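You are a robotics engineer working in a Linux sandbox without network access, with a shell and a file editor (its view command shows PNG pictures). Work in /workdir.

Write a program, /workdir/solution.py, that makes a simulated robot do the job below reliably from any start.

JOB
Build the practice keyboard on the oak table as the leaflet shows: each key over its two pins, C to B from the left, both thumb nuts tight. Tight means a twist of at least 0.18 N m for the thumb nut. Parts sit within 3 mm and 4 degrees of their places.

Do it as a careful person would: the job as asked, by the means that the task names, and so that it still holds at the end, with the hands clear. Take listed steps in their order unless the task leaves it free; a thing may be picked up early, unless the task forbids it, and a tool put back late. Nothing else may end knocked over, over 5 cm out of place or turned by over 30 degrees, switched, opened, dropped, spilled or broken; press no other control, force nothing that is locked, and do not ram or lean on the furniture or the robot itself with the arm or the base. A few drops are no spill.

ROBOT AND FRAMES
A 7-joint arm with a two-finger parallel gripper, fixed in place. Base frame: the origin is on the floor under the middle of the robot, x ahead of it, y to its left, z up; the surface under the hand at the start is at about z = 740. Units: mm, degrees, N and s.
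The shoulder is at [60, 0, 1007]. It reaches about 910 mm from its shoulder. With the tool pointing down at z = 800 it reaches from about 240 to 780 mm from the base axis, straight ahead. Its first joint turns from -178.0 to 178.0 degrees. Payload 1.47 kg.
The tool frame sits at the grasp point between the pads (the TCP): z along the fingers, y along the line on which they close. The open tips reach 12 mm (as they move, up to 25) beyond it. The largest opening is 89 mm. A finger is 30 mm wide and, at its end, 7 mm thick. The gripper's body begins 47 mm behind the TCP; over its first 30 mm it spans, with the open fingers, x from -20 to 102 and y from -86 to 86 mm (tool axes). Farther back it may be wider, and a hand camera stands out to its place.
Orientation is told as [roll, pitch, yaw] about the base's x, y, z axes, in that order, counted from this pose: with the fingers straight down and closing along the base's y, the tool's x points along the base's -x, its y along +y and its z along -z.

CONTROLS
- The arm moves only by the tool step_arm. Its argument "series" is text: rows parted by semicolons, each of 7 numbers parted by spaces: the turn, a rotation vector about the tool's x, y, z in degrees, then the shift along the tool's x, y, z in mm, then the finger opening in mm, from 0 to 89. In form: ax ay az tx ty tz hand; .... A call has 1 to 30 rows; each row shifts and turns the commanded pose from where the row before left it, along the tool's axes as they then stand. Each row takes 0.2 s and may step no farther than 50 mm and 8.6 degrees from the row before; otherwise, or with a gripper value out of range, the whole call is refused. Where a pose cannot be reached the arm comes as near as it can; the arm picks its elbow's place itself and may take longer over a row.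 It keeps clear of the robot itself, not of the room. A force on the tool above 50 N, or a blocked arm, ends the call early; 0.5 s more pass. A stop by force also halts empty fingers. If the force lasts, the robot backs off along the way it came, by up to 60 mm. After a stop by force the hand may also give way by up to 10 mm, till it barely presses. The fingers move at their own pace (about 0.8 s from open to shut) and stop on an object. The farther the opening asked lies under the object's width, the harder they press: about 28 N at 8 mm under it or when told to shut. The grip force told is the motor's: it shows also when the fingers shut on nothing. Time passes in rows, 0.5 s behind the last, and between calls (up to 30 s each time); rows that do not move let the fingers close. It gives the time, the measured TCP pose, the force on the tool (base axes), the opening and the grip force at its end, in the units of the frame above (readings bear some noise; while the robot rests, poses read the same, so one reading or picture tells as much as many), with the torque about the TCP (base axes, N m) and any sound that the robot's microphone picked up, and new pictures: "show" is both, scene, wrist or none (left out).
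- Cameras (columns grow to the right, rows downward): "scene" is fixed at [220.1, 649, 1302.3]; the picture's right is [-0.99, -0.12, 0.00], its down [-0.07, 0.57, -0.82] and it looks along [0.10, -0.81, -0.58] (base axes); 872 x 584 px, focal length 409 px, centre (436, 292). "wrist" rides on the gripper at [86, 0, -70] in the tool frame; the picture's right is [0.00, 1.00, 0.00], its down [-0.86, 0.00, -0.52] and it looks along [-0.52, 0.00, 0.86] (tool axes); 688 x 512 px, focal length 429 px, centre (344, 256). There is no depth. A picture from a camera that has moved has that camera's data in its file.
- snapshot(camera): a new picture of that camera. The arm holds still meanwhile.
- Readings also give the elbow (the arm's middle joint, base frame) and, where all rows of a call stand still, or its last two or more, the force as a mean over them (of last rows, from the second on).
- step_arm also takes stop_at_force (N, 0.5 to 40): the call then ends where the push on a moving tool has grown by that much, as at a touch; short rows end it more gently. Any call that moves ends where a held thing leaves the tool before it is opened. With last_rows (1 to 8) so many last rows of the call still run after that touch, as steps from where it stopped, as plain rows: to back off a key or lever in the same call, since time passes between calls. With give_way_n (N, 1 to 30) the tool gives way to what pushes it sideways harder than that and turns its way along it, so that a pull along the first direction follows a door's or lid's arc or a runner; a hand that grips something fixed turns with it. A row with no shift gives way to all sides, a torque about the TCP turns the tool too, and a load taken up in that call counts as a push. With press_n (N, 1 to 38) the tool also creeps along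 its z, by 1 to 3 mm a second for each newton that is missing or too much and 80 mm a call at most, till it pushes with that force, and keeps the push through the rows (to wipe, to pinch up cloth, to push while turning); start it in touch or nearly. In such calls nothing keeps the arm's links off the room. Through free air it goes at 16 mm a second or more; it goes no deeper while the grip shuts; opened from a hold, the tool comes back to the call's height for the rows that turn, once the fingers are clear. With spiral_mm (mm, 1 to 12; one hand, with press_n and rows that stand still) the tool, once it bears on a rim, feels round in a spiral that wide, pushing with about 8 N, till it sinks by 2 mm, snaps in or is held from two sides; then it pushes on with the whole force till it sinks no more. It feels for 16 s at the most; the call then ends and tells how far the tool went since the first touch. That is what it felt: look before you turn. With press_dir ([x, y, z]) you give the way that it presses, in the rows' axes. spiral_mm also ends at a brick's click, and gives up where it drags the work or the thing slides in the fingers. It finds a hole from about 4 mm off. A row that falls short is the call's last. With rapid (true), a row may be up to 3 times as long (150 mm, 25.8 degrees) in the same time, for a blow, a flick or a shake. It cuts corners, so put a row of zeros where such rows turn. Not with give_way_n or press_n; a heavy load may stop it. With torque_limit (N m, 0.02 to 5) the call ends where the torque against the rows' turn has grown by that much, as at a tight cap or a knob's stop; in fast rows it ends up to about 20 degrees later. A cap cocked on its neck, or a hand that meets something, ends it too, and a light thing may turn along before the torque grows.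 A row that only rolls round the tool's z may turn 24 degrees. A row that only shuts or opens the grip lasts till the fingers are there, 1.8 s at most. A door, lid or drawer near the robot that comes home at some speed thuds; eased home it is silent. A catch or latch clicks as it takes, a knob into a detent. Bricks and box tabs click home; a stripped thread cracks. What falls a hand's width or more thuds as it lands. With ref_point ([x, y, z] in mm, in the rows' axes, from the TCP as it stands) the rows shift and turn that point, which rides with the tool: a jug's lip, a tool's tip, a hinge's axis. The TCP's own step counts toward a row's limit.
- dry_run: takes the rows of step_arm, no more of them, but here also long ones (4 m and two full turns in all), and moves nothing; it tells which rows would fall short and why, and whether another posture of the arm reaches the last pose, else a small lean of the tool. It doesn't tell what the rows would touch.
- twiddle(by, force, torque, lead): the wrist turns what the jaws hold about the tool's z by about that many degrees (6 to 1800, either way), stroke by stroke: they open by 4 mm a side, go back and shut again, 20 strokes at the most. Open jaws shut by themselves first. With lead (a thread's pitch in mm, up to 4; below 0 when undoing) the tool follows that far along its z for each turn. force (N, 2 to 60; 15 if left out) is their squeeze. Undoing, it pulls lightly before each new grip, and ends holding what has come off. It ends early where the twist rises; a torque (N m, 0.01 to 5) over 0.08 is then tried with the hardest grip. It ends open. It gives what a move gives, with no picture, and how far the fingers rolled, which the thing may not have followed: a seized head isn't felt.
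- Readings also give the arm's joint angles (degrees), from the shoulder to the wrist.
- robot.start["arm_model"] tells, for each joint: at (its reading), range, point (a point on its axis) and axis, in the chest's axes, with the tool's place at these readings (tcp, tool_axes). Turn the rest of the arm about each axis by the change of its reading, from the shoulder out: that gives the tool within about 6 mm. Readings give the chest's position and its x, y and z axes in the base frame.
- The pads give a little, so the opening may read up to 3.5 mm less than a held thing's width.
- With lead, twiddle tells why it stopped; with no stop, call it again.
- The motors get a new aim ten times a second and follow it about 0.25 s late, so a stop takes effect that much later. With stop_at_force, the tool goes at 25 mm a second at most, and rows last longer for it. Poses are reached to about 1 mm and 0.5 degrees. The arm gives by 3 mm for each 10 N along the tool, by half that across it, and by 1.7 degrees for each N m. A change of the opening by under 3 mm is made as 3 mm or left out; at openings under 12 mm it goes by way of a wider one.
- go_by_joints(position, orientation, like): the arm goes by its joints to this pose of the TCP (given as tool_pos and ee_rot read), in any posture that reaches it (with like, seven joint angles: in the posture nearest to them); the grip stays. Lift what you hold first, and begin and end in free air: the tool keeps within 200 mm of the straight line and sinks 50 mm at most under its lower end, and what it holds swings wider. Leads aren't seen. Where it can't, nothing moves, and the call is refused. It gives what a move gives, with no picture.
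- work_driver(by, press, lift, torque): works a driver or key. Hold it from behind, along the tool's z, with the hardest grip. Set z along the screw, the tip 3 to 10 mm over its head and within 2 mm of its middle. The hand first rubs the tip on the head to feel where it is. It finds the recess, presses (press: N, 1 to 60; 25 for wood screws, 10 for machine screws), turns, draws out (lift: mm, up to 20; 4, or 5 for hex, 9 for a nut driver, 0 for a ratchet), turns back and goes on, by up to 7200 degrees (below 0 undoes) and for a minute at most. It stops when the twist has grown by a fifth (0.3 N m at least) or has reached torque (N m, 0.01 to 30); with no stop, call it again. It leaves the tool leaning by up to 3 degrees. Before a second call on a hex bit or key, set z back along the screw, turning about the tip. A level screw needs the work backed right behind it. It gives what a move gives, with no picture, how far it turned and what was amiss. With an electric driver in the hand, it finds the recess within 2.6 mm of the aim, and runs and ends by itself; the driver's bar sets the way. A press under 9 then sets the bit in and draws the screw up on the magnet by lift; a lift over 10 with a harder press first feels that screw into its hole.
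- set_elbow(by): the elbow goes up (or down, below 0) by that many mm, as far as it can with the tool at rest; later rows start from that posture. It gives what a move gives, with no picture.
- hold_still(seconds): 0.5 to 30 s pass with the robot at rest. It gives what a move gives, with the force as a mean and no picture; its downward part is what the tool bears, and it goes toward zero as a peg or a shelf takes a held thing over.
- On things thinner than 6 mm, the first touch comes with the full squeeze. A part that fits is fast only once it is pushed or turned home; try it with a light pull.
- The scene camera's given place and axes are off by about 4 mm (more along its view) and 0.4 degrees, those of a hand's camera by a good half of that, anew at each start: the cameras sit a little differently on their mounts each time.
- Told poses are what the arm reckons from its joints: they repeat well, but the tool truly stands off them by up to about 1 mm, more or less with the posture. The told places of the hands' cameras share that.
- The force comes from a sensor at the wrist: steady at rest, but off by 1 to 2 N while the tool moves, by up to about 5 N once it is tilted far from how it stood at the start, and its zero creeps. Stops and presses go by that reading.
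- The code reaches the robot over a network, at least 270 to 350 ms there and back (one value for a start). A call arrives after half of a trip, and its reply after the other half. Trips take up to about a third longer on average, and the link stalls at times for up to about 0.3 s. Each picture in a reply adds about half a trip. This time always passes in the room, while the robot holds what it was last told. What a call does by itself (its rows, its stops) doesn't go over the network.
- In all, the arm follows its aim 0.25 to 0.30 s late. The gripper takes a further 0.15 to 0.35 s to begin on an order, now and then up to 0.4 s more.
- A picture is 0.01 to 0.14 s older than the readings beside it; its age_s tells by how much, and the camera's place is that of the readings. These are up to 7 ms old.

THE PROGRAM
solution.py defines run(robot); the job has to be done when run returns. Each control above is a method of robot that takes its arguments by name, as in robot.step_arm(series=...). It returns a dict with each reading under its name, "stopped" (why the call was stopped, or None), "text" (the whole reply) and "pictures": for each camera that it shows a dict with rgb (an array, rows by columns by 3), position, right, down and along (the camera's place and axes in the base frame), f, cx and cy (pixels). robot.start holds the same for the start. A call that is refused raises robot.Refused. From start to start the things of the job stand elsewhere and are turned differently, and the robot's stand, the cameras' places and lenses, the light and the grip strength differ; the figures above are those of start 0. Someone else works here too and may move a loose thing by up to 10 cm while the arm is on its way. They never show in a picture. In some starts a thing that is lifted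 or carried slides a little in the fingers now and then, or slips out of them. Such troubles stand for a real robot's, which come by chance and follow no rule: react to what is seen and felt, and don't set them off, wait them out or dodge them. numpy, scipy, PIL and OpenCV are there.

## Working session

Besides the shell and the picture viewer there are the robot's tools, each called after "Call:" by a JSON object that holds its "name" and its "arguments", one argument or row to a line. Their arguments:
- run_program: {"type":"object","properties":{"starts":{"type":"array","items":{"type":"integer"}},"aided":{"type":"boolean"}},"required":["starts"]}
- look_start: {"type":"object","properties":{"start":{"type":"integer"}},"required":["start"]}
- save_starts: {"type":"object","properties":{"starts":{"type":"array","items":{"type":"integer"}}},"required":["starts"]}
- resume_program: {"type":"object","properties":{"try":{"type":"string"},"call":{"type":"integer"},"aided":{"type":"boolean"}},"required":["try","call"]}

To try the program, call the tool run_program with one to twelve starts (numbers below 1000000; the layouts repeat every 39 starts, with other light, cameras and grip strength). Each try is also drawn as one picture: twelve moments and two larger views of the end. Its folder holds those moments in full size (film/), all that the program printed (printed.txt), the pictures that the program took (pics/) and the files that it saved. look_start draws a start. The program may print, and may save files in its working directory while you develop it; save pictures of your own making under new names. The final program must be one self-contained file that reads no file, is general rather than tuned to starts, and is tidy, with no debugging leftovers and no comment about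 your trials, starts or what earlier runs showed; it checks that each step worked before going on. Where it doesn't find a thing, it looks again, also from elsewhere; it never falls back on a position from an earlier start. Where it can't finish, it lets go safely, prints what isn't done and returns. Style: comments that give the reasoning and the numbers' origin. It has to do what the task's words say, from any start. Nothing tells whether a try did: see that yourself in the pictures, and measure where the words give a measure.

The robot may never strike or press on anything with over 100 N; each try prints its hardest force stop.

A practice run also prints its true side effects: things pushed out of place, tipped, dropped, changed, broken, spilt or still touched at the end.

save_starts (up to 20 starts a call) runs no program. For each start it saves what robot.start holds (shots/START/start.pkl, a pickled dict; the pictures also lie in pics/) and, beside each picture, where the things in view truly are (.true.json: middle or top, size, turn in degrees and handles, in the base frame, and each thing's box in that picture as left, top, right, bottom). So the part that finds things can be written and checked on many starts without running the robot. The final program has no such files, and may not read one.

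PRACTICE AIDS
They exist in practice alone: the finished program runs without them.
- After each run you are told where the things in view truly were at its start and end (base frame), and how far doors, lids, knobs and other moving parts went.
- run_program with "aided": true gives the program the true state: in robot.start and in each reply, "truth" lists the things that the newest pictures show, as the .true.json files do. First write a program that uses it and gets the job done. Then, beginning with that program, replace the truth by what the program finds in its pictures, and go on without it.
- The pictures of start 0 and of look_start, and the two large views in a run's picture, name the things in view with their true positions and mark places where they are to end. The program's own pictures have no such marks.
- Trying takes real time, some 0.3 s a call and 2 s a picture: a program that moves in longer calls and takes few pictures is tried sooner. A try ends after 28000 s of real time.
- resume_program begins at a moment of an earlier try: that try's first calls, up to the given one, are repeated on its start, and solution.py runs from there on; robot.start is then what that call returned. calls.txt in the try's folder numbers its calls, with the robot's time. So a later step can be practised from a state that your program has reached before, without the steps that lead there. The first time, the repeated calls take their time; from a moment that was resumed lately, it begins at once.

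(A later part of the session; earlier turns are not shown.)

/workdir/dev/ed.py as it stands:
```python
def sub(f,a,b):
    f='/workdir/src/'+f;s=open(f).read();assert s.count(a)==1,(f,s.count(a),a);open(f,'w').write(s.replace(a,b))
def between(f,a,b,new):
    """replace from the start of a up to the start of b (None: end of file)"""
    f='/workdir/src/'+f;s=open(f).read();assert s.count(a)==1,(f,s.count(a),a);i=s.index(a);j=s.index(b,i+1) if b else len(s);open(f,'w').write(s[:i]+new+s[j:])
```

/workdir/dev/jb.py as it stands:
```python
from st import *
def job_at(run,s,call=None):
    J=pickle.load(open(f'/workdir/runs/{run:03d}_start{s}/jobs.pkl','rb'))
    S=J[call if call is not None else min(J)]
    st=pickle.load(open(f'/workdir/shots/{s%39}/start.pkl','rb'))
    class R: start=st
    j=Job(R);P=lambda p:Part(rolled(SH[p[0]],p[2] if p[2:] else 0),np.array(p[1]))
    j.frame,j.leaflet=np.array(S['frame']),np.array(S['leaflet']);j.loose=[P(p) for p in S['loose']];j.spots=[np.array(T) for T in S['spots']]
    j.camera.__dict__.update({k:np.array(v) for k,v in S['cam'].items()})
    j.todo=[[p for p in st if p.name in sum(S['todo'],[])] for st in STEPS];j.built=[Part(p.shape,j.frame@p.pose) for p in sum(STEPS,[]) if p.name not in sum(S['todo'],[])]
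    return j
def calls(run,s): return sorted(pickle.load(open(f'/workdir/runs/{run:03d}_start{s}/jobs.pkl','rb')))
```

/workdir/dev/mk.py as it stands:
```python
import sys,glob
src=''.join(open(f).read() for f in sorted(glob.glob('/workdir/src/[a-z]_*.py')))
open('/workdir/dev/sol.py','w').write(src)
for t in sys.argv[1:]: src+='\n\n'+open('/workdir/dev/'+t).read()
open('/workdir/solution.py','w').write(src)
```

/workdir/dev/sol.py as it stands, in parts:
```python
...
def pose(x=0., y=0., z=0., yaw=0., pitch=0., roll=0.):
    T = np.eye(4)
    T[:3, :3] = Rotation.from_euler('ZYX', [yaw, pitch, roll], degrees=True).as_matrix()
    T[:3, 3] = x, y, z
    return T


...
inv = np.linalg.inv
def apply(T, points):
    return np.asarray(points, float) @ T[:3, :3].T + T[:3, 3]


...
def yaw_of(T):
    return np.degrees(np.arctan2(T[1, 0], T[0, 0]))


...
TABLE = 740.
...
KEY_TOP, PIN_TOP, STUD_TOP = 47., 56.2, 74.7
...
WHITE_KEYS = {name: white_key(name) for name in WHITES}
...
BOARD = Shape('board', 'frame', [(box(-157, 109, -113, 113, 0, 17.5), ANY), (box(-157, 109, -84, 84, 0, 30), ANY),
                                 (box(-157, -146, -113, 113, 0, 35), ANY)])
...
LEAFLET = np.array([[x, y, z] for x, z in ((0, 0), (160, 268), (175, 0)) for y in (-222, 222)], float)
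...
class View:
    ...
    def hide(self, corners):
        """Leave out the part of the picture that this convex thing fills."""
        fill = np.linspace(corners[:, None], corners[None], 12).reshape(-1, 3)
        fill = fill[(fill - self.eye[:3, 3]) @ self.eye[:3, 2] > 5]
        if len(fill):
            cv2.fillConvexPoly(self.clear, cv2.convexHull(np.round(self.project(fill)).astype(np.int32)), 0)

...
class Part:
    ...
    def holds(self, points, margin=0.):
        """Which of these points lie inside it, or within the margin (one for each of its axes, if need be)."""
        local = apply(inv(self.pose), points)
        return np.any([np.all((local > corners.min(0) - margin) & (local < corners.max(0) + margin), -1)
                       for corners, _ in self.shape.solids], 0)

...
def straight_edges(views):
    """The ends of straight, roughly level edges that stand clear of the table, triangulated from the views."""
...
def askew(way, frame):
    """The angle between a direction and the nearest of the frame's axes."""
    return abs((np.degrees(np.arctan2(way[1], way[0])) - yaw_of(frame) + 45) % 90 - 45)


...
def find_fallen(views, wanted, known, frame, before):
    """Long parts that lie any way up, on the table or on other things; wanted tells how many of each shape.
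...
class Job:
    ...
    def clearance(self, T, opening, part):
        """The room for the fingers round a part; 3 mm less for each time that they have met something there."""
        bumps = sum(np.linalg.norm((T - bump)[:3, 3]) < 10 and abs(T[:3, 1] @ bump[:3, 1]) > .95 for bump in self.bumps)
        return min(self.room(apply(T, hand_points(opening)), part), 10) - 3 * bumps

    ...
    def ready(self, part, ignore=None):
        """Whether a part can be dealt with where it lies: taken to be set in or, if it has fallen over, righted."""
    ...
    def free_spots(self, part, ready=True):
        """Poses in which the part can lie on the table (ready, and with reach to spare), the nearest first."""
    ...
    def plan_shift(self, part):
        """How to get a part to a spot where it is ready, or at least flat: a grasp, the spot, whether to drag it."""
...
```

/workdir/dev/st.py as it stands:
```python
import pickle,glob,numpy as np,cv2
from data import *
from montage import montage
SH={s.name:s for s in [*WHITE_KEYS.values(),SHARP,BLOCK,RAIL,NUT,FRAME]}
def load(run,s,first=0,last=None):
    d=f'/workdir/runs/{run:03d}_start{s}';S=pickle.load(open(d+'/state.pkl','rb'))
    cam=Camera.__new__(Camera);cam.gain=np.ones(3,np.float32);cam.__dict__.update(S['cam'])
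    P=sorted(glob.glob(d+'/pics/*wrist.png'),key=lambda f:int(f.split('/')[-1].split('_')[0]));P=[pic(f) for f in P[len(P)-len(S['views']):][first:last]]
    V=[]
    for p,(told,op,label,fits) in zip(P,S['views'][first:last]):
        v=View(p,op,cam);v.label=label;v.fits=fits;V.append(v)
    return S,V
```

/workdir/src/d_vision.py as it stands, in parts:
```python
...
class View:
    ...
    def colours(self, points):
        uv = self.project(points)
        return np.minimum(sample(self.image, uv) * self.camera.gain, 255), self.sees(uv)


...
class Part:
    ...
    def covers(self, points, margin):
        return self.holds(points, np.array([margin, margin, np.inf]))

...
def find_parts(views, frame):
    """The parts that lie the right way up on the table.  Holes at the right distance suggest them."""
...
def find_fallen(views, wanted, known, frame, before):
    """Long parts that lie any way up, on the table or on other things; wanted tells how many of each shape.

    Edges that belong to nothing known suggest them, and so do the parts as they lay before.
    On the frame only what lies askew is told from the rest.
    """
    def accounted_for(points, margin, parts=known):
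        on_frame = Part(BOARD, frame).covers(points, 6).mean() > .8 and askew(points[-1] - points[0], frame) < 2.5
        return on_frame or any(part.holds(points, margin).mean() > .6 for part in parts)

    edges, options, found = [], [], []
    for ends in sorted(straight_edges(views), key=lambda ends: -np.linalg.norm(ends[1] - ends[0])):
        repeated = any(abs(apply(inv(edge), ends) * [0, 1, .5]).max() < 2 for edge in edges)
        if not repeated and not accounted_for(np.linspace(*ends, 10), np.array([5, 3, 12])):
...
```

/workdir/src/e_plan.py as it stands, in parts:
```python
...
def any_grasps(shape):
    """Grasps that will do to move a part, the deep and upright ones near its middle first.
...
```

View /workdir/view/ends70.png

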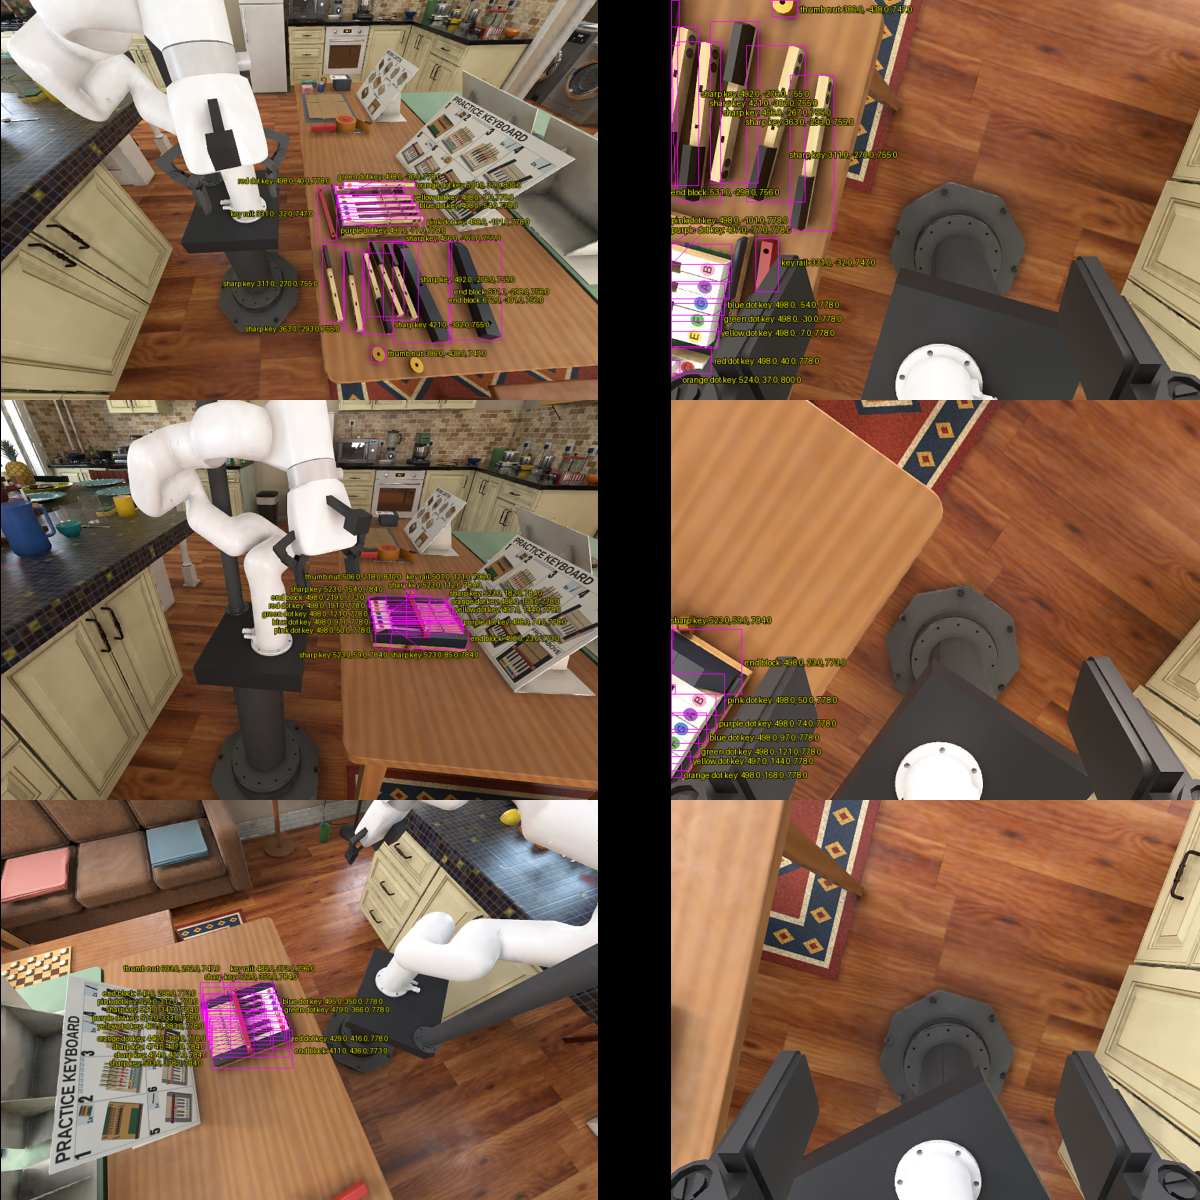

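```bash
cd /workdir/dev; export PYTHONPATH=.:$PYTHONPATH; python mk.py; grep -n -E "fallen|^==" ../runs/070_start5/trace.txt | cut -c1-170; cat > /tmp/d3.py <<'EOF'
from jb import *
for s,call in ((33,740),(33,807),(33,864),(26,1006)):
    j=job_at(70,s,call)
    for p in j.loose:
        L=inv(j.frame)@p.pose
        print(s,call,p.shape.name,p.shape.quarters,L[:3,3].round(1),round(yaw_of(L)),p.flat,j.ready(p),len(j.free_spots(p)),len(j.free_spots(p,False)),[round(j.clearance(p.pose@g.tool,g.opening,p),1) for g in any_grasps(p.shape)],bool(j.plan_shift(p)))
EOF
python /tmp/d3.py; sed -n 1,118p ../src/e_plan.py
```

```text
38:== C key at call 31
66:== D key at call 54
94:   fallen ['D key', 'key rail'] views [20, 21, 22, 23] key rail q0 (-193.75 -2.24 0.74 | -85.21 0.50 -17.03) 1.14 RAISED
114:   fallen ['D key'] views [24, 25, 26, 27, 28, 29, 30, 31, 32]
115:== E key at call 94
144:== F key at call 118
172:== G key at call 141
200:== A key at call 164
228:== B key at call 187
256:== D key at call 210
269:   fallen ['D key', 'key rail'] views [53, 54, 55, 56] key rail q0 (-190.12 -1.53 0.45 | -85.14 -0.00 0.00) 1.00 flat
294:   fallen ['D key', 'key rail'] views [57, 58, 59, 60, 61, 62, 63, 64, 65] key rail q0 (-190.05 -1.49 0.45 | -85.07 -0.00 0.00) 1.10 flat
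295:== D key at call 241
315:   fallen ['D key'] views [66, 67, 68, 69] D key q2 (-104.04 -277.91 7.82 | 85.64 5.22 -5.20) 0.74 RAISED
339:   fallen ['D key'] views [70, 71, 72, 73, 74, 75, 76, 77, 78]
340:== D key at call 275
361:   fallen ['D key'] views [79, 80, 81, 82]
381:   fallen ['D key'] views [83, 84, 85, 86, 87, 88, 89, 90, 91]
382:== D key at call 308
399:   !! TROUBLE the arm has fallen short travel<overlook<look_at
401:   fallen ['D key'] views [92, 93, 94]
426:   fallen ['D key', 'key rail'] views [95, 96, 97, 98, 99, 100, 101, 102, 103] key rail q0 (-190.14 -1.55 0.45 | -85.01 -0.00 0.00) 1.03 flat
427:== D key at call 341
33 740 thumb nut 2 [  11.9 -139.6    0.6] -17 True True 38 40 [] False
33 740 thumb nut 2 [ -18.1 -138.6    0.6] -17 True True 38 40 [] False
33 807 thumb nut 2 [ -18.3 -138.9    0.6] -17 True True 38 40 [] False
33 807 thumb nut 2 [  11.8 -140.     0.6] -17 True True 38 40 [] False
33 864 thumb nut 2 [  12.  -139.8    0.6] -17 True True 38 40 [] False
33 864 thumb nut 2 [ -18.1 -138.7    0.6] -17 True True 38 40 [] False
26 1006 end block 0 [-119.2 -545.4    0.6] 90 True True 32 38 [10, 10, 10, 10, 10, 10, 10, 10, 10, 10, 10, 10, 10, 10, 10, 10, 10, 10, 10, 10, 10, 10, 10, 10, 10, 10, 10, 10, 10, 10, 10, 10, 10, 10, 10, 10, 10, 10, 10, 10, 10, 10, 10, 10, 10, 10, 10, 10, 10, 10, 10, 10, 10, 10, 10, 10, 10, 10, 10, 10, 10, 10, 10, 10, 10, 10, 10, 10, 10, 10, 10, 10, 10, 10, 10, 10, 10, 10, 10, 10, 10, 10, 10, 10, 10, 10, 10, 10, 10, 10, 10, 10, 10, 10, 10, 10, 10, 10, 10, 10, 10, 10, 10, 10, 10, 10, 10, 10, 10, 10, 10, 10, 10, 10, 10, 10, 10, 10, 10, 10, 10, 10, 10, 10, 10, 10, 10, 10, 10, 10, 10, 10, 10, 10, 10, 10, 10, 10, 10, 10, 10, 10, 10, 10, 10, 10, 10, 10, 10, 10, 10, 10, 10, 10, 10, 10, 10, 10, 10, 10, 10, 10, 10, 10, 10, 10, 10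, 10, 10, 10, 10, 10, 10, 10, 10, 10, 10, 10, 10, 10, 10, 10, 10, 10, 10, 10, 10, 10, 10, 10, 10, 10, 10, 10, 10, 10, 10, 10, 10, 10, 10, 10, 10, 10, 10, 10, 10, 10, 10, 10, 10, 10, 10, 10, 10, 10, 10, 10, 10, 10, 10, 10, 10, 10, 10, 10, 10, 10, 10, 10, 10, 10, 10, 10, 10, 10, 10, 10, 10, 10, 10, 10, 10, 10, 10, 10, 10, 10, 10, 10, 10, 10, 10, 10, 10, 10, 10, 10, 10, 10, 10, 10, 10, 10, 10, 10, 10, 10, 10, 10, 10, 10, 10, 10, 10, 10, 10, 10, 10, 10, 10, 10, 10, 10, 10, 10, 10, 10, 10, 10, 10, 10, 10, 10, 10, 10, 10, 10, 10, 10, 10, 10, 10, 10, 10, 10, 10, 10, 10, 10, 10, 10, 10, 10, 10, 10, 10, 10, 10, 10, 10, 10, 10, 10, 10, 10, 10, 10, 10, 10, 10, 10, 10, 10, 10, 10, 10, 10, 10, 10, 10, 10, 10, 10, 10, 10, 10, 10, 10, 10, 10, 10, 10, 10, 10, 10, 10, 10, 10, 10, 10, 10, 10, 10, 10, 10, 10, 10, 10, 10, 10, 10, 10, 10, 10, 10, 10, 10, 10, 10, 10, 10, 10, 10, 10, 10, 10, 10, 10, 10, 10, 10, 10, 10, 10, 10, 10, 10, 10, 10, 10, 10, 10, 10, 10, 10, 10, 10, 10, 10, 10, 10, 10, 10, 10, 10, 10, 10, 10, 10, 10, 10, 10, 10, 10, 10, 10, 10, 10, 10, 10, 10, 10, 10, 10, 10, 10, 10, 10, 10, 10, 10, 10, 10, 10, 10, 10, 10, 10, 10, 10, 10, 10, 10, 10, 10, 10, 10, 10, 10, 10, 10, 10, 10, 10, 10, 10, 10, 10, 10, 10, 10, 10, 10, 10, 10, 10, 10, 10, 10, 10, 10, 10, 10, 10, 10, 10, 10, 10, 10, 10, 10, 10, 10, 10, 10, 10, 10, 10, 10, 10, 10, 10, 10, 10, 10, 10, 10, 10, 10, 10, 10, 10, 10, 10, 10, 10, 10, 10, 10, 10, 10, 10, 10, 10, 10, 10, 10, 10, 10, 10, 10, 10, 10, 10, 10, 10, 10, 10, 10, 10, 10, 10, 10, 10, 10, 10, 10, 10, 10, 10, 10, 10, 10, 10, 10, 10, 10, 10, 10, 10, 10, 10, 10, 10, 10, 10, 10, 10, 10, 10, 10, 10, 10, 10, 10, 10, 10, 10, 10, 10, 10, 10, 10, 10, 10, 10, 10, 10, 10, 10, 10, 10, 10, 10, 10, 10, 10, 10, 10, 10, 10, 10, 10, 10, 10, 10, 10, 10, 10, 10, 10, 10, 10, 10, 10, 10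, 10, 10, 10, 10, 10, 10, 10, 10, 10, 10, 10, 10, 10, 10, 10, 10, 10, 10, 10, 10, 10, 10, 10, 10, 10, 10, 10, 10, 10, 10, 10, 10, 10, 10, 10, 10, 10, 10, 10, 10, 10, 10, 10, 10, 10, 10, 10, 10, 10, 10, 10, 10, 10, 10, 10, 10, 10, 10, 10, 10, 10, 10, 10, 10, 10, 10, 10, 10, 10, 10, 10, 10, 10, 10, 10, 10, 10, 10, 10, 10, 10, 10, 10, 10, 10, 10, 10, 10, 10, 10, 10, 10, 10, 10, 10, 10, 10, 10, 10, 10, 10, 10, 10, 10, 10, 10, 10, 10, 10, 10, 10, 10, 10, 10, 10, 10, 10, 10, 10, 10, 10, 10, 10, 10, 10, 10, 10, 10, 10, 10, 10, 10, 10, 10, 10, 10, 10, 10, 10, 10, 10, 10, 10, 10, 10, 10, 10, 10, 10, 10, 10, 10, 10, 10, 10, 10, 10, 10, 10, 10, 10, 10, 10, 10, 10, 10, 10, 10, 10, 10, 10, 10, 10, 10, 10, 10, 10, 10, 10, 10, 10, 10, 10, 10, 10, 10, 10, 10, 10, 10, 10, 10, 10, 10, 10, 10, 10, 10, 10, 10, 10, 10, 10, 10, 10, 10, 10, 10, 10, 10, 10, 10, 10, 10, 10, 10, 10, 10, 10, 10, 10, 10, 10, 10, 10, 10, 10, 10, 10, 10, 10, 10, 10, 10, 10, 10, 10, 10, 10, 10, 10, 10, 10, 10, 10, 10, 10, 10, 10, 10, 10, 10, 10, 10, 10, 10, 10, 10, 10, 10, 10, 10, 10, 10, 10, 10, 10, 10, 10, 10, 10, 10, 10, 10, 10, 10, 10, 10, 10, 10, 10, 10, 10, 10, 10, 10, 10, 10, 10, 10, 10, 10, 10, 10, 10, 10, 10, 10, 10, 10, 10, 10, 10, 10, 10, 10, 10, 10, 10, 10, 10, 10, 10, 10, 10, 10, 10, 10, 10, 10, 10, 10, 10, 10, 10, 10, 10, 10, 10, 10, 10, 10, 10, 10, 10, 10, 10, 10, 10] True
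26 1006 thumb nut 1 [ -56.8 -126.7    0.6] -141 True False 39 50 [np.float64(-7.6), np.float64(-7.6), np.float64(-6.0), np.float64(-6.0), np.float64(-6.9), np.float64(-6.9), np.float64(-4.5), np.float64(-4.5), np.float64(-6.8), np.float64(-8.2), np.float64(-8.8), np.float64(-6.8), np.float64(-8.2), np.float64(-6.2), np.float64(-4.9), np.float64(-7.7), np.float64(-8.8), np.float64(-4.9), np.float64(-7.7), np.float64(-3.8), np.float64(-9.7), np.float64(-4.3), np.float64(-7.3), np.float64(-1.9), np.float64(-7.0), np.float64(-9.0), np.float64(-8.0), np.float64(-9.4), np.float64(-12.3), np.float64(-7.0), np.float64(-9.0), np.float64(-6.8), np.float64(-6.2), np.float64(-6.2), np.float64(-5.5), np.float64(-9.0), np.float64(-6.5), np.float64(-9.4), np.float64(-12.3), np.float64(-5.5), np.float64(-9.0), np.float64(-4.4), np.float64(-3.8), np.float64(-3.8), np.float64(-7.7), np.float64(-10.1), np.float64(-7.8), np.float64(-10.2), np.float64(-10.0), np.float64(-11.0), np.float64(-12.6), np.float64(-7.7), np.float64(-10.1), np.float64(-7.1), np.float64(-7.2), np.float64(-6.1), np.float64(-6.2), np.float64(-4.9), np.float64(-5.3), np.float64(-10.1), np.float64(-5.4), np.float64(-10.2), np.float64(-10.0), np.float64(-12.9), np.float64(-12.4), np.float64(-5.3), np.float64(-10.1), np.float64(-4.7), np.float64(-4.8), np.float64(-3.7), np.float64(-3.8), np.float64(-2.5), np.float64(-8.3), np.float64(-11.4), np.float64(-7.5), np.float64(-11.0), np.float64(-9.6), np.float64(-10.6), np.float64(-10.8), np.float64(-11.3), np.float64(-8.3), np.float64(-11.4), np.float64(-7.3), np.float64(-8.2), np.float64(-5.8), np.float64(-6.2), np.float64(-4.1), np.float64(-5.0), np.float64(-5.9), np.float64(-11.4), np.float64(-5.1), np.float64(-11.3), np.float64(-7.8), np.float64(-11.8), np.float64(-12.0), np.float64(-13.1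), np.float64(-5.9), np.float64(-11.4), np.float64(-4.9), np.float64(-6.3), np.float64(-3.4), np.float64(-3.8), np.float64(-1.7), np.float64(-2.6), np.float64(-7.0), np.float64(-10.9), np.float64(-9.6), np.float64(-11.4), np.float64(-11.5), np.float64(-11.6), np.float64(-7.3), np.float64(-10.4), np.float64(-5.4), np.float64(-6.2), np.float64(-3.2), np.float64(-5.2), np.float64(-4.6), np.float64(-11.8), np.float64(-7.2), np.float64(-11.0), np.float64(-12.1), np.float64(-11.8), np.float64(-4.9), np.float64(-9.0), np.float64(-2.9), np.float64(-3.8), np.float64(-0.8), np.float64(-2.8), np.float64(-7.2), np.float64(-11.7), np.float64(-9.4), np.float64(-12.2), np.float64(-11.9), np.float64(-12.4), np.float64(-4.7), np.float64(-6.8), np.float64(-2.0), np.float64(-5.4), np.float64(-6.9), np.float64(-11.7), np.float64(-11.1), np.float64(-10.0), np.float64(-4.7), np.float64(-10.3), np.float64(-2.3), np.float64(-4.4), np.float64(0.4), np.float64(-3.0), np.float64(-7.1), np.float64(-12.5), np.float64(-7.1), np.float64(-12.5), np.float64(-4.7), np.float64(-10.8), np.float64(-4.7), np.float64(-10.8), np.float64(-7.5), np.float64(-12.5), np.float64(-12.1), np.float64(-13.3), np.float64(-0.8), np.float64(-5.7), np.float64(-9.7), np.float64(-10.9), np.float64(-4.2), np.float64(-11.4), np.float64(1.6), np.float64(-3.3)] True
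# ---------------------------------------------------------------- room to move

def hand_points(opening):
    """Points on the outside of the fingers, knuckles, camera and wrist, in the tool's axes."""
    tip, inner = tip_length(opening), opening / 2
    fingers = [[x, side * (inner + out), tip - up] for x in np.linspace(-15, 15, 5) for side in (-1, 1)
               for out, up in ((0, 0), (3.5, 0), (7, 0), (7, 10), (10, 20), (12, 35))]
    # The rib on a finger's back is about 3 mm larger than this: by so much it may brush a neighbour.
    ribs = box(-6, 6, -inner - 12, inner + 12, tip - 11, tip - 20)
    bracket = [[x, y, -47] for x in np.linspace(20, 105, 5) for y in (-20, 0, 20)]
    return np.vstack([fingers, ribs, bracket, box(-20, 20, -inner - 42, inner + 42, tip - 50, -100),
                      box(60, 105, -25, 25, -47, -100), box(-65, -30, -20, 20, -90, -150),
                      box(-50, 50, -50, 50, -150, -280)])


def part_points(shape):
    corners = np.vstack([corners for corners, _ in shape.solids])
    (_, right, _), (_, left, _) = corners.min(0), corners.max(0)
    return np.array([[x, y, 0] for x in np.linspace(shape.front, shape.back, 12) for y in (right, left)])


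def gap_to(part, points):
    """About how far the points stay from a part; below zero inside it."""
    local, gaps = apply(inv(part.pose), points), []
    for corners, _ in part.shape.solids:
        low = [*corners.min(0)[:2], -np.inf]
        gaps.append(np.maximum(low - local, local - corners.max(0)).max(-1).min())
    return min(gaps)


def gap_to_leaflet(leaflet, points):
    x, y, z = apply(inv(leaflet), points).reshape(-1, 3).T
    return np.max([abs(y) - 222, z - 268, .512 * z - .859 * x, x - 175], 0).min()


def arc_of(T):
    """A tool pose as radius, bearing, height, the wrist's turn against the bearing, lean and side lean."""
    yaw, pitch, roll = Rotation.from_matrix(T[:3, :3] * [1, -1, -1]).as_euler('ZYX', degrees=True)
    toward = bearing(T[:2, 3])
    return np.array([radius(T[:2, 3]), toward, T[2, 3], wrap(yaw - toward), -pitch, roll])


def stages(arcs):
    """The poses at these arcs.  A swing must stay within 200 mm of its chord, so a long one is made in two."""
    return [hand_pose(*polar(r, toward), z, toward + wrist, lean, side) for a, b in zip(arcs, arcs[1:])
            for r, toward, z, wrist, lean, side in np.linspace(a, b, int(abs(b[1] - a[1]) / 75) + 2)[1:]]


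def blend(start, end):
    """Poses along the straight way, at most 10 mm and 3 degrees apart."""
    shift, turn = end[:3, 3] - start[:3, 3], turn_of(inv(start) @ end)
    n = int(max(np.linalg.norm(shift) / 10, np.linalg.norm(turn) / 3)) + 1
    return [twist(shift * k / n, (0, 0, 0)) @ start @ twist((0, 0, 0), turn * k / n) for k in range(1, n + 1)]


class Grasp(namedtuple('Grasp', 'tool width opening side', defaults=[0])):
    """The tool's pose on a part, the part's width there, the opening round it, and the hand's sideways lean."""

    @property
    def eased(self):
        """The pose for letting go.  The pads tip a part by all their lean or by none of it; half is taken back."""
        return pose(roll=-self.side / 2) @ self.tool


@cache
def any_grasps(shape):
    """Grasps that will do to move a part, the deep and upright ones near its middle first.

    Leaning the hand adds up to 150 mm of reach.  Beyond 30 degrees sideways the upper finger would miss a key.
    The shallow grasps are for a part that lies against something lower than itself.
    """
    leans = [(lean, side, 20) for lean in (0, 15, 30, 45) for side in range(-30, 31, 5)] \
        + [(0, 0, 7), (15, 0, 9), (0, -30, 16), (0, 30, 16)]
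    options, disc = [], shape in (NUT, NUT_UPTURNED)
    for corners, _ in shape.solids:
        (front, right, bottom), (back, left, top) = corners.min(0), corners.max(0)
        edges = [np.linspace([front, y, top], [back, y, top], int(back - front)) for y in (right, left)]
        places = np.linspace(front + 11, back - 11, int(back - front) // 20 + 1)
        if disc:
            bottom, places = 0, (0, -4, 4, -8, 8, -11, 11)
        for x, turn, (lean, side, depth) in product(places, (0, 180), leans):
            # Leaning sideways, the fingers straddle the part's upper 9 mm.
            opening = (left - right) * np.cos(np.radians(side)) + 9 * np.sin(np.radians(abs(side))) + 8
            tool = pose(x, (left + right) / 2, top - 4.5, roll=side) @ hand_pose(0, 0, 0, turn, lean)
            fingers = hand_points(opening)
            tool = tool @ pose(z=(apply(tool, fingers)[:, 2].min() - max(bottom + 1.5, top - depth)) / -tool[2, 2])
            # Both pads have to cover 10 mm of a top edge; of a disc they touch only the middle.
            covered = [(abs(p[:, 0]) < 15) & (p[:, 2] < tip_length(opening) - 2.5)
                       for p in (apply(inv(tool), edge) for edge in edges)]
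            if all(hits[10:15].all() if disc else hits.sum() >= 10 for hits in covered) \
                    and gap_to(Part(shape, np.eye(4)), apply(tool, fingers)) > 1:
                rank = 3 * abs(side) + lean + abs(x) / 3 + 20 - depth
                options += [(rank, Grasp(pose(yaw=about) @ tool, left - right, opening, side))
                            for about in (range(0, 180, 15) if disc and not side else (0,))]
    return [grasp for _, grasp in sorted(options, key=lambda option: option[0])]


def tipping_grasps(shape):
    """Grasps across a fallen nut's disc, each with the pose in which the hand leaves it a quarter turn on.

    The hand can lean 60 degrees with the camera on top, 30 with it underneath.  From its rim a nut need only be
    tipped past 50 degrees.  The disc's middle lies just inside the fingertips, at the corner that ends lowest.
    """
    first, last, middle, inside, turns = {1: (-15, 60, 12.9, 6, (180, 167, 193)),
                                          2: (60, -30, 5, 3, sorted(range(-150, 181, 30), key=abs))}[shape.quarters]
    fingers, back = hand_points(NUT.width), pose(z=inside - tip_length(NUT.width))
    take, leave = hand_pose(0, 0, middle, 0, first) @ back, hand_pose(0, 0, 0, 0, last) @ back
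    take = take @ pose((1.5 - apply(take, fingers)[:, 2].min()) / take[2, 0])
    leave = raised(leave, 1.5 - apply(leave, fingers)[:, 2].min())
    return [(Grasp(pose(yaw=turn) @ take, NUT.width, 38), leave) for turn in turns]


def slanting_grasp(shape):
    """A grasp with the fingers leaning 45 degrees toward the back end.  Leaning the other way, they hold it on end."""
    return min((grasp for grasp in any_grasps(shape) if not grasp.side and grasp.tool[0, 2] > .7),
               key=lambda grasp: abs(grasp.tool[0, 3]))
```

```bash
cd /workdir/dev; export PYTHONPATH=.:$PYTHONPATH; cat > /tmp/d4.py <<'EOF'
from jb import *
import sol
np.set_printoptions(suppress=True,precision=1)
out=[]
for first,last,call in ((20,24,94),(24,33,94),(53,57,241)):
    S,V=load(70,5,first,last)
    for v in V: v.hide(apply(S['leaflet'],LEAFLET))
    j=job_at(70,5,call)
    known=j.loose+j.built
    E=straight_edges(V)
    for e in E:
        l=apply(inv(j.frame),e)
        if abs(l[:,1].mean()-66)<22 and l[:,2].mean()>50 and abs(l[:,0]).max()<170:
            pts=np.linspace(*e,10)
            print(first,l.ravel(),'askew %.1f'%askew(e[1]-e[0],j.frame),[p.shape.name for p in known if p.holds(pts,np.array([5,3,12])).mean()>.6])
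    real=sol.dot_miss
    for dm in (real,lambda *a:0):
        sol.dot_miss=dm
        print('  found',[(p.shape.name,p.shape.quarters,round(p.score,2)) for p in find_fallen(V,{WHITE_KEYS['D']:1},known,j.frame,[])])
    sol.dot_miss=real
    if first!=24: out.append(V[1].image[...,::-1].astype(np.uint8))
cv2.imwrite('/workdir/view/d5.png',np.hstack(out))
EOF
timeout 500 python /tmp/d4.py | cut -c1-150 | head -60
```

```text
20 [ 81.6  76.5  58.4 -66.6  77.6  62.4] askew 0.4 []
20 [ -72.7   80.2   68.4 -120.9   80.1   70.4] askew 0.1 []
20 [  6.3  63.3  70.4 -70.   63.8  72.4] askew 0.4 []
20 [ -72.9   66.9   76.4 -120.7   67.    78.4] askew 0.0 []
20 [-148.6   58.7   38.4  -95.5   49.8   62.4] askew 9.5 []
20 [ 86.6  76.6  58.4 -34.5  76.8  62.4] askew 0.1 []
20 [  6.5  63.3  70.4 -71.1  63.9  72.4] askew 0.4 []
20 [ -72.7   66.2   78.4 -120.7   67.2   78.4] askew 1.1 []
20 [ -71.6   80.3   68.4 -120.9   80.2   70.4] askew 0.1 []
20 [-121.3   53.1   60.4  -72.4   52.8   58.4] askew 0.3 []
20 [-70.   55.5  62.4 128.2  54.6  56.4] askew 0.3 []
20 [50.3 76.7 60.4  2.7 76.9 60.4] askew 0.2 []
20 [  3.2  77.1  58.4 -68.8  78.6  70.4] askew 1.2 []
20 [  6.2  63.7  70.4 -70.3  63.9  72.4] askew 0.1 []
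20 [70.5 62.2 68.4 10.2 62.6 70.4] askew 0.5 []
20 [ -72.6   66.8   76.4 -117.9   67.2   78.4] askew 0.5 []
20 [-70.   55.4  62.4 128.3  54.6  56.4] askew 0.2 []
20 [-122.2   52.9   60.4  -72.4   52.9   58.4] askew 0.1 []
20 [  6.8  63.7  68.4 -70.4  63.9  72.4] askew 0.1 []
20 [ -72.6   66.9   76.4 -121.8   67.1   78.4] askew 0.2 []
20 [94.9 62.1 66.4 10.2 62.4 70.4] askew 0.2 []
20 [-73.   77.1  62.4 -35.5  76.8  60.4] askew 0.3 []
20 [-122.3   52.9   60.4  -72.6   52.9   58.4] askew 0.0 []
20 [-71.2  55.5  62.4  64.3  55.3  58.4] askew 0.1 []
20 [ -72.2   80.4   68.4 -120.5   80.1   70.4] askew 0.3 []
20 [  7.2  63.9  70.4 -70.   63.6  72.4] askew 0.2 []
20 [ -72.6   66.9   78.4 -119.9   66.6   78.4] askew 0.4 []
20 [65.9 62.2 68.4 25.6 62.6 70.4] askew 0.6 []
20 [-70.7  55.4  62.4  70.7  55.3  58.4] askew 0.1 []
20 [-122.3   52.8   60.4  -72.3   52.9   58.4] askew 0.1 []
20 [  7.4  63.9  70.4 -70.2  63.6  72.4] askew 0.2 []
20 [68.4 77.  58.4 -4.8 76.7 60.4] askew 0.2 []
20 [ -72.5   66.3   76.4 -119.6   67.    78.4] askew 0.7 []
20 [70.8 62.3 68.4  9.3 62.6 70.4] askew 0.2 []
20 [-121.5   52.9   62.4  -73.1   53.    58.4] askew 0.1 []
20 [ -72.6   79.8   68.4 -120.2   80.1   70.4] askew 0.3 []
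20 [-121.5   52.9   60.4  -72.2   52.9   58.4] askew 0.0 []
20 [ -81.4   80.2   68.4 -123.5   79.9   70.4] askew 0.3 []
20 [ -72.6   66.9   76.4 -120.5   67.1   78.4] askew 0.3 []
20 [-70.6  77.2  62.4 -25.3  76.8  62.4] askew 0.4 []
  found []
  found []
24 [127.2  76.7  56.4 -67.   76.9  62.4] askew 0.0 []
24 [68.3 62.1 68.4  8.4 62.4 70.4] askew 0.3 []
24 [127.2  76.7  56.4 -16.8  76.7  60.4] askew 0.0 []
24 [99.  62.  66.4 10.1 62.5 70.4] askew 0.4 []
24 [-8.2 54.3 60.4 90.2 54.5 56.4] askew 0.1 []
24 [ 93.   77.5  56.4 -10.7  77.4  60.4] askew 0.0 []
24 [ 67.5  61.9  68.4 -33.4  64.4  70.4] askew 1.4 []
24 [128.   76.7  56.4  81.4  76.6  58.4] askew 0.2 []
  found []
  found []
53 [-121.8   53.    62.4  -71.5   52.9   58.4] askew 0.1 []
53 [ -72.5   80.    68.4 -123.1   79.8   72.4] askew 0.2 []
53 [90.9 76.2 58.4 60.2 76.7 58.4] askew 0.9 ['C key']
53 [-17.1  78.4  58.4 -53.7  78.8  60.4] askew 0.6 []
53 [ 56.1  61.6  72.4 -69.9  63.9  72.4] askew 1.0 []
53 [ -73.    66.3   78.4 -118.8   66.4   80.4] askew 0.1 []
53 [-121.8   52.9   62.4  -71.5   52.9   58.4] askew 0.0 []
53 [ -19.7   80.4   54.4 -121.7   79.8   74.4] askew 0.3 []
```

View /workdir/view/d5.png

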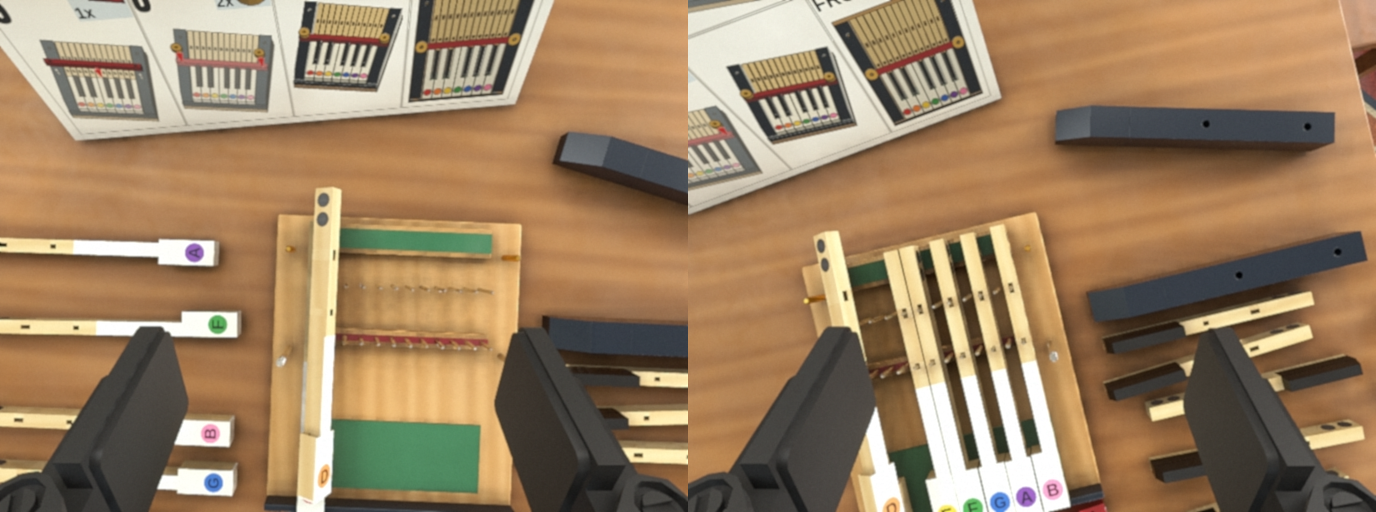

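```bash
cd /workdir/dev; export PYTHONPATH=.:$PYTHONPATH; cp ../src/d_vision.py /tmp/d_vision_before.py; cat > /tmp/e.py <<'EOF'
from ed import *
sub('d_vision.py','''    On the frame only what lies askew is told from the rest.
''','''    On the frame only what lies askew or above the pins is told from the rest.
''')
sub('d_vision.py','''        on_frame = Part(BOARD, frame).covers(points, 6).mean() > .8 and askew(points[-1] - points[0], frame) < 2.5
''','''        on_frame = Part(BOARD, frame).covers(points, 6).mean() > .8 and askew(points[-1] - points[0], frame) < 2.5 \\
            and points[:, 2].mean() < TABLE + PIN_TOP
''')
EOF
python /tmp/e.py; python mk.py; cat > /tmp/d5.py <<'EOF'
from jb import *
import re
from multiprocessing import Pool
np.set_printoptions(suppress=True,precision=1)
# every recorded search for fallen parts, repeated with the present code
def one(a):
    run,s,first,last,call,wanted,old=a
    S,V=load(run,s,first,last)
    for v in V: v.hide(apply(S['leaflet'],LEAFLET))
    j=job_at(run,s,call)
    if not any(v.colours(apply(j.frame,[[0,0,47]]))[1].all() for v in V): return None
    known=[p for p in j.loose if p.flat and not p.shape.quarters and p.shape.name not in wanted]+find_parts(V,j.frame)+j.built
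    F=find_fallen(V,{SH[w]:1 for w in wanted},known,j.frame,[])
    on=[(p.shape.name,p.shape.quarters,(inv(j.frame)@p.pose)[:3,3].round().tolist(),round(float(p.score),2)) for p in F if Part(BOARD,j.frame).covers(p.spine,6).mean()>.5]
    return '%d/%d v%d %s built %d | on frame now: %s | was: %s'%(run,s,first,wanted,len(j.built),on,old[:70])
jobs=[]
for run,ss in ((70,(5,10,12,17,26,33)),(68,(10,17,24,31,38))):
    for s in ss:
        L=open(f'/workdir/runs/{run:03d}_start{s}/trace.txt').read().split('\n');n=0
        for i,l in enumerate(L):
            m=re.match(r"   fallen (\[.*?\]) views (\[.*?\])(.*)",l)
            if m and len(eval(m[2]))<=4:
                nxt=next((x for x in L[i:] if x.startswith('== ')),None)
                if nxt and n<5:
                    v=eval(m[2]);jobs.append((run,s,v[0],v[-1]+1,int(nxt.split()[-1]),eval(m[1]),m[3]));n+=1
print(len(jobs))
with Pool(2) as p:
    for t in p.imap(one,jobs):
        if t: print(t,flush=True)
EOF
timeout 570 python /tmp/d5.py | cut -c1-240
```

```text
48
70/5 v20 ['D key', 'key rail'] built 1 | on frame now: [('D key', 1, [25.0, 60.0, 50.0], 1.16)] | was:  key rail q0 (-193.75 -2.24 0.74 | -85.21 0.50 -17.03) 1.14 RAISED
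70/5 v53 ['D key', 'key rail'] built 6 | on frame now: [('D key', 1, [26.0, 60.0, 51.0], 1.11)] | was:  key rail q0 (-190.12 -1.53 0.45 | -85.14 -0.00 0.00) 1.00 flat
70/5 v92 ['D key'] built 6 | on frame now: [] | was: 
70/10 v33 ['F key'] built 3 | on frame now: [] | was:  F key q0 (34.04 234.55 18.95 | 50.25 -0.11 -0.78) 1.23 RAISED
70/10 v53 ['G key'] built 3 | on frame now: [] | was:  G key q1 (-56.85 219.93 4.61 | 65.08 6.11 0.58) 1.21 RAISED
70/10 v58 ['G key'] built 3 | on frame now: [] | was:  G key q1 (-59.63 218.17 5.10 | 64.15 6.50 1.06) 1.30 RAISED
70/10 v63 ['G key'] built 4 | on frame now: [] | was:  G key q1 (-41.36 333.72 -2.79 | 89.77 1.93 -0.00) 1.22 flat
70/10 v73 ['B key'] built 4 | on frame now: [('B key', 0, [7.0, -7.0, 55.0], 1.09)] | was: 
70/12 v50 ['D key'] built 6 | on frame now: [] | was:  D key q1 (32.31 112.46 31.06 | -36.16 -11.39 -16.36) 1.30 RAISED
70/12 v55 ['D key'] built 7 | on frame now: [] | was:  D key q1 (-40.18 241.45 -2.66 | -85.54 1.45 -0.00) 1.35 flat
70/12 v74 ['sharp'] built 8 | on frame now: [('sharp', 3, [-25.0, -74.0, 54.0], 0.73)] | was:  sharp q3 (-25.07 -73.69 53.86 | -23.79 20.71 40.67) 0.73 RAISED
70/12 v79 ['sharp'] built 9 | on frame now: [] | was:  sharp q3 (-210.11 -229.66 -0.18 | -89.54 -0.00 0.00) 1.17 flat
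70/17 v42 ['A key'] built 5 | on frame now: [] | was:  A key q0 (28.59 247.08 8.06 | 68.90 4.34 0.34) 1.27 RAISED
70/17 v74 ['sharp'] built 9 | on frame now: [] | was:  sharp q1 (-23.18 -179.62 10.11 | -86.09 5.66 -1.12) 1.00 RAISED
70/17 v79 ['sharp'] built 10 | on frame now: [] | was:  sharp q1 (-163.25 -229.69 0.63 | -87.40 -0.00 0.00) 1.06 flat
70/17 v89 ['sharp'] built 10 | on frame now: [] | was:  sharp q1 (-163.19 -229.53 0.63 | -87.43 -0.00 0.00) 1.16 flat sharp q
70/17 v94 ['sharp'] built 11 | on frame now: [] | was:  sharp q1 (-163.35 -229.57 0.63 | -87.39 -0.00 0.00) 1.07 flat sharp q
70/26 v26 ['E key'] built 1 | on frame now: [] | was:  E key q1 (-92.39 197.30 21.84 | 39.01 11.44 5.89) 1.34 RAISED
70/26 v31 ['E key'] built 2 | on frame now: [] | was:  E key q1 (-40.56 289.53 0.39 | 94.32 0.10 0.00) 1.17 flat
70/26 v49 ['E key', 'B key', 'key rail'] built 4 | on frame now: [('B key', 0, [-0.0, 91.0, 37.0], 0.77)] | was:  E key q1 (-40.35 289.87 0.39 | 94.29 0.10 0.00) 1.19 flat key rail q0
70/26 v59 ['E key'] built 5 | on frame now: [] | was:  E key q1 (-40.55 289.60 0.39 | 94.41 0.10 0.00) 1.18 flat
70/26 v68 ['E key'] built 5 | on frame now: [] | was:  E key q1 (-40.56 289.39 0.39 | 94.42 0.10 0.00) 1.26 flat
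70/33 v102 ['end block'] built 12 | on frame now: [] | was:  end block q3 (-44.98 -210.16 0.63 | -21.88 -0.00 -0.00) 1.00 flat
70/33 v107 ['end block'] built 13 | on frame now: [] | was:  end block q3 (-45.25 -210.35 0.63 | -21.98 -0.00 -0.00) 1.00 flat
68/10 v28 ['F key'] built 3 | on frame now: [] | was:  F key q0 (31.40 211.91 19.16 | 51.19 -0.03 -0.89) 1.20 RAISED
68/10 v39 ['G key'] built 3 | on frame now: [] | was:  G key q2 (-50.89 234.48 6.41 | 68.73 3.89 0.24) 1.03 RAISED
68/10 v44 ['G key'] built 4 | on frame now: [] | was: 
68/10 v54 ['G key', 'A key'] built 4 | on frame now: [('G key', 1, [33.0, 15.0, 50.0], 1.13)] | was:  G key q1 (32.51 14.63 49.59 | 7.38 9.01 -36.07) 1.13 RAISED
68/10 v68 ['G key', 'A key'] built 5 | on frame now: [] | was:  A key q3 (10.87 300.85 -2.80 | 91.55 1.93 0.00) 1.23 flat
68/17 v98 ['sharp'] built 11 | on frame now: [] | was:  sharp q3 (-17.42 -176.96 14.34 | 49.70 -4.72 -25.95) 1.17 RAISED
68/17 v103 ['sharp'] built 12 | on frame now: [] | was:  sharp q3 (-101.53 -233.94 0.49 | 89.00 0.00 -0.00) 1.10 flat
68/24 v33 ['E key'] built 2 | on frame now: [('E key', 3, [-21.0, 120.0, 11.0], 0.98)] | was:  E key q3 (-21.15 119.68 10.88 | 9.45 9.98 12.86) 0.98 RAISED
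68/24 v38 ['E key'] built 2 | on frame now: [('E key', 3, [-21.0, 121.0, 12.0], 0.91)] | was:  E key q3 (-21.64 125.41 14.48 | 9.53 9.91 32.24) 1.26 RAISED
68/24 v44 ['E key', 'F key'] built 2 | on frame now: [] | was:  F key q0 (13.08 266.40 13.52 | 87.49 6.39 6.36) 1.29 RAISED E key q3 
68/24 v58 ['E key'] built 3 | on frame now: [] | was:  E key q3 (-41.03 292.97 -4.55 | 82.71 2.79 0.00) 1.23 flat
68/24 v105 ['sharp'] built 11 | on frame now: [] | was:  sharp q3 (-38.23 -216.40 0.23 | -83.26 -0.00 0.00) 1.02 flat
68/31 v30 ['F key'] built 3 | on frame now: [('F key', 0, [20.0, 59.0, 57.0], 1.23)] | was:  F key q0 (20.20 59.45 56.74 | 10.55 5.23 -13.74) 1.23 RAISED
68/31 v61 ['sharp'] built 8 | on frame now: [] | was: 
68/31 v75 ['sharp'] built 9 | on frame now: [] | was:  sharp q3 (-157.22 -244.15 -0.07 | -90.04 0.00 0.00) 0.98 flat
68/38 v16 ['C key', 'B key'] built 0 | on frame now: [] | was:  C key q2 (-26.94 190.44 10.34 | -44.89 5.22 -4.02) 1.16 RAISED B key 
68/38 v47 ['B key'] built 5 | on frame now: [('B key', 0, [15.0, 6.0, 56.0], 1.21)] | was:  B key q0 (14.78 6.37 56.14 | 8.25 4.36 -9.78) 1.21 RAISED
68/38 v52 ['C key'] built 5 | on frame now: [] | was:  C key q2 (-30.59 345.82 0.42 | 87.86 0.00 0.00) 1.27 flat
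68/38 v58 ['B key'] built 5 | on frame now: [('B key', 1, [46.0, -7.0, 54.0], 1.01)] | was:  B key q1 (45.91 -7.25 53.61 | 14.89 2.05 -23.07) 1.01 RAISED
```

```bash
cd /workdir/dev; export PYTHONPATH=.:$PYTHONPATH; grep -n -E "fallen|DROP|^==" ../runs/070_start26/trace.txt | sed -n 1,24p | cut -c1-220; echo; grep -n -E "fallen|DROP|^==" ../runs/070_start10/trace.txt | sed -n 12,24p | cut -c1-200; python - <<'EOF'
from jb import *
S,V=load(70,26,49,53)
cv2.imwrite('/workdir/view/d26.png',np.hstack([v.image[...,::-1].astype(np.uint8) for v in V[:2]]))
EOF
```

```text
36:== C key at call 30
49:   DROP 2/17
64:== C key at call 52
92:== E key at call 75
105:   DROP 5/14
120:   fallen ['E key'] views [26, 27, 28, 29] E key q1 (-92.39 197.30 21.84 | 39.01 11.44 5.89) 1.34 RAISED
121:== F key at call 97
147:   fallen ['E key'] views [31, 32, 33, 34] E key q1 (-40.56 289.53 0.39 | 94.32 0.10 0.00) 1.17 flat
175:== G key at call 143
203:== A key at call 166
231:== B key at call 189
244:   DROP 9/16
259:   fallen ['E key', 'B key', 'key rail'] views [49, 50, 51, 52] E key q1 (-40.35 289.87 0.39 | 94.29 0.10 0.00) 1.19 flat key rail q0 (-198.64 2.20 -0.00 | 91.51 0.01 14.36) 1.07 RAISED B key q0 (-0.46 91.49 37.08 | 
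260:== B key at call 211
311:   fallen ['E key'] views [59, 60, 61, 62] E key q1 (-40.55 289.60 0.39 | 94.41 0.10 0.00) 1.18 flat
339:== D key at call 280
365:   fallen ['E key'] views [68, 69, 70, 71] E key q1 (-40.56 289.39 0.39 | 94.42 0.10 0.00) 1.26 flat
378:   DROP 4/12
393:   fallen ['D key', 'E key'] views [74, 75, 76, 77] D key q1 (-40.38 289.06 -1.90 | 94.36 1.45 -0.00) 1.17 flat E key q2 (86.54 123.49 18.41 | 131.47 1.08 0.18) 0.87 RAISED
394:== D key at call 325
420:   fallen ['E key'] views [79, 80, 81, 82] E key q1 (-40.37 289.39 0.39 | 94.42 0.10 0.00) 1.18 flat
448:== E key at call 371
516:== C sharp at call 432
544:== D sharp at call 455

245:== A key at call 202
268:   fallen ['G key'] views [58, 59, 60, 61] G key q1 (-59.63 218.17 5.10 | 64.15 6.50 1.06) 1.30 RAISED
269:== A key at call 221
295:   fallen ['G key'] views [63, 64, 65, 66] G key q1 (-41.36 333.72 -2.79 | 89.77 1.93 -0.00) 1.22 flat
323:== B key at call 267
336:   DROP 13/16
351:   fallen ['B key'] views [73, 74, 75, 76]
371:   fallen ['G key', 'B key'] views [77, 78, 79, 80, 81, 82, 83, 84, 85] G key q1 (-41.44 333.74 -2.80 | 89.77 1.93 -0.00) 1.24 flat
372:== G key at call 307
411:   fallen ['B key'] views [87, 88, 89, 90]
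556:   fallen ['B key'] views [106, 107, 108, 109]
579:   fallen ['B key'] views [110, 111, 112, 113, 114, 115, 116, 117, 118]
580:== B key at call 489
```

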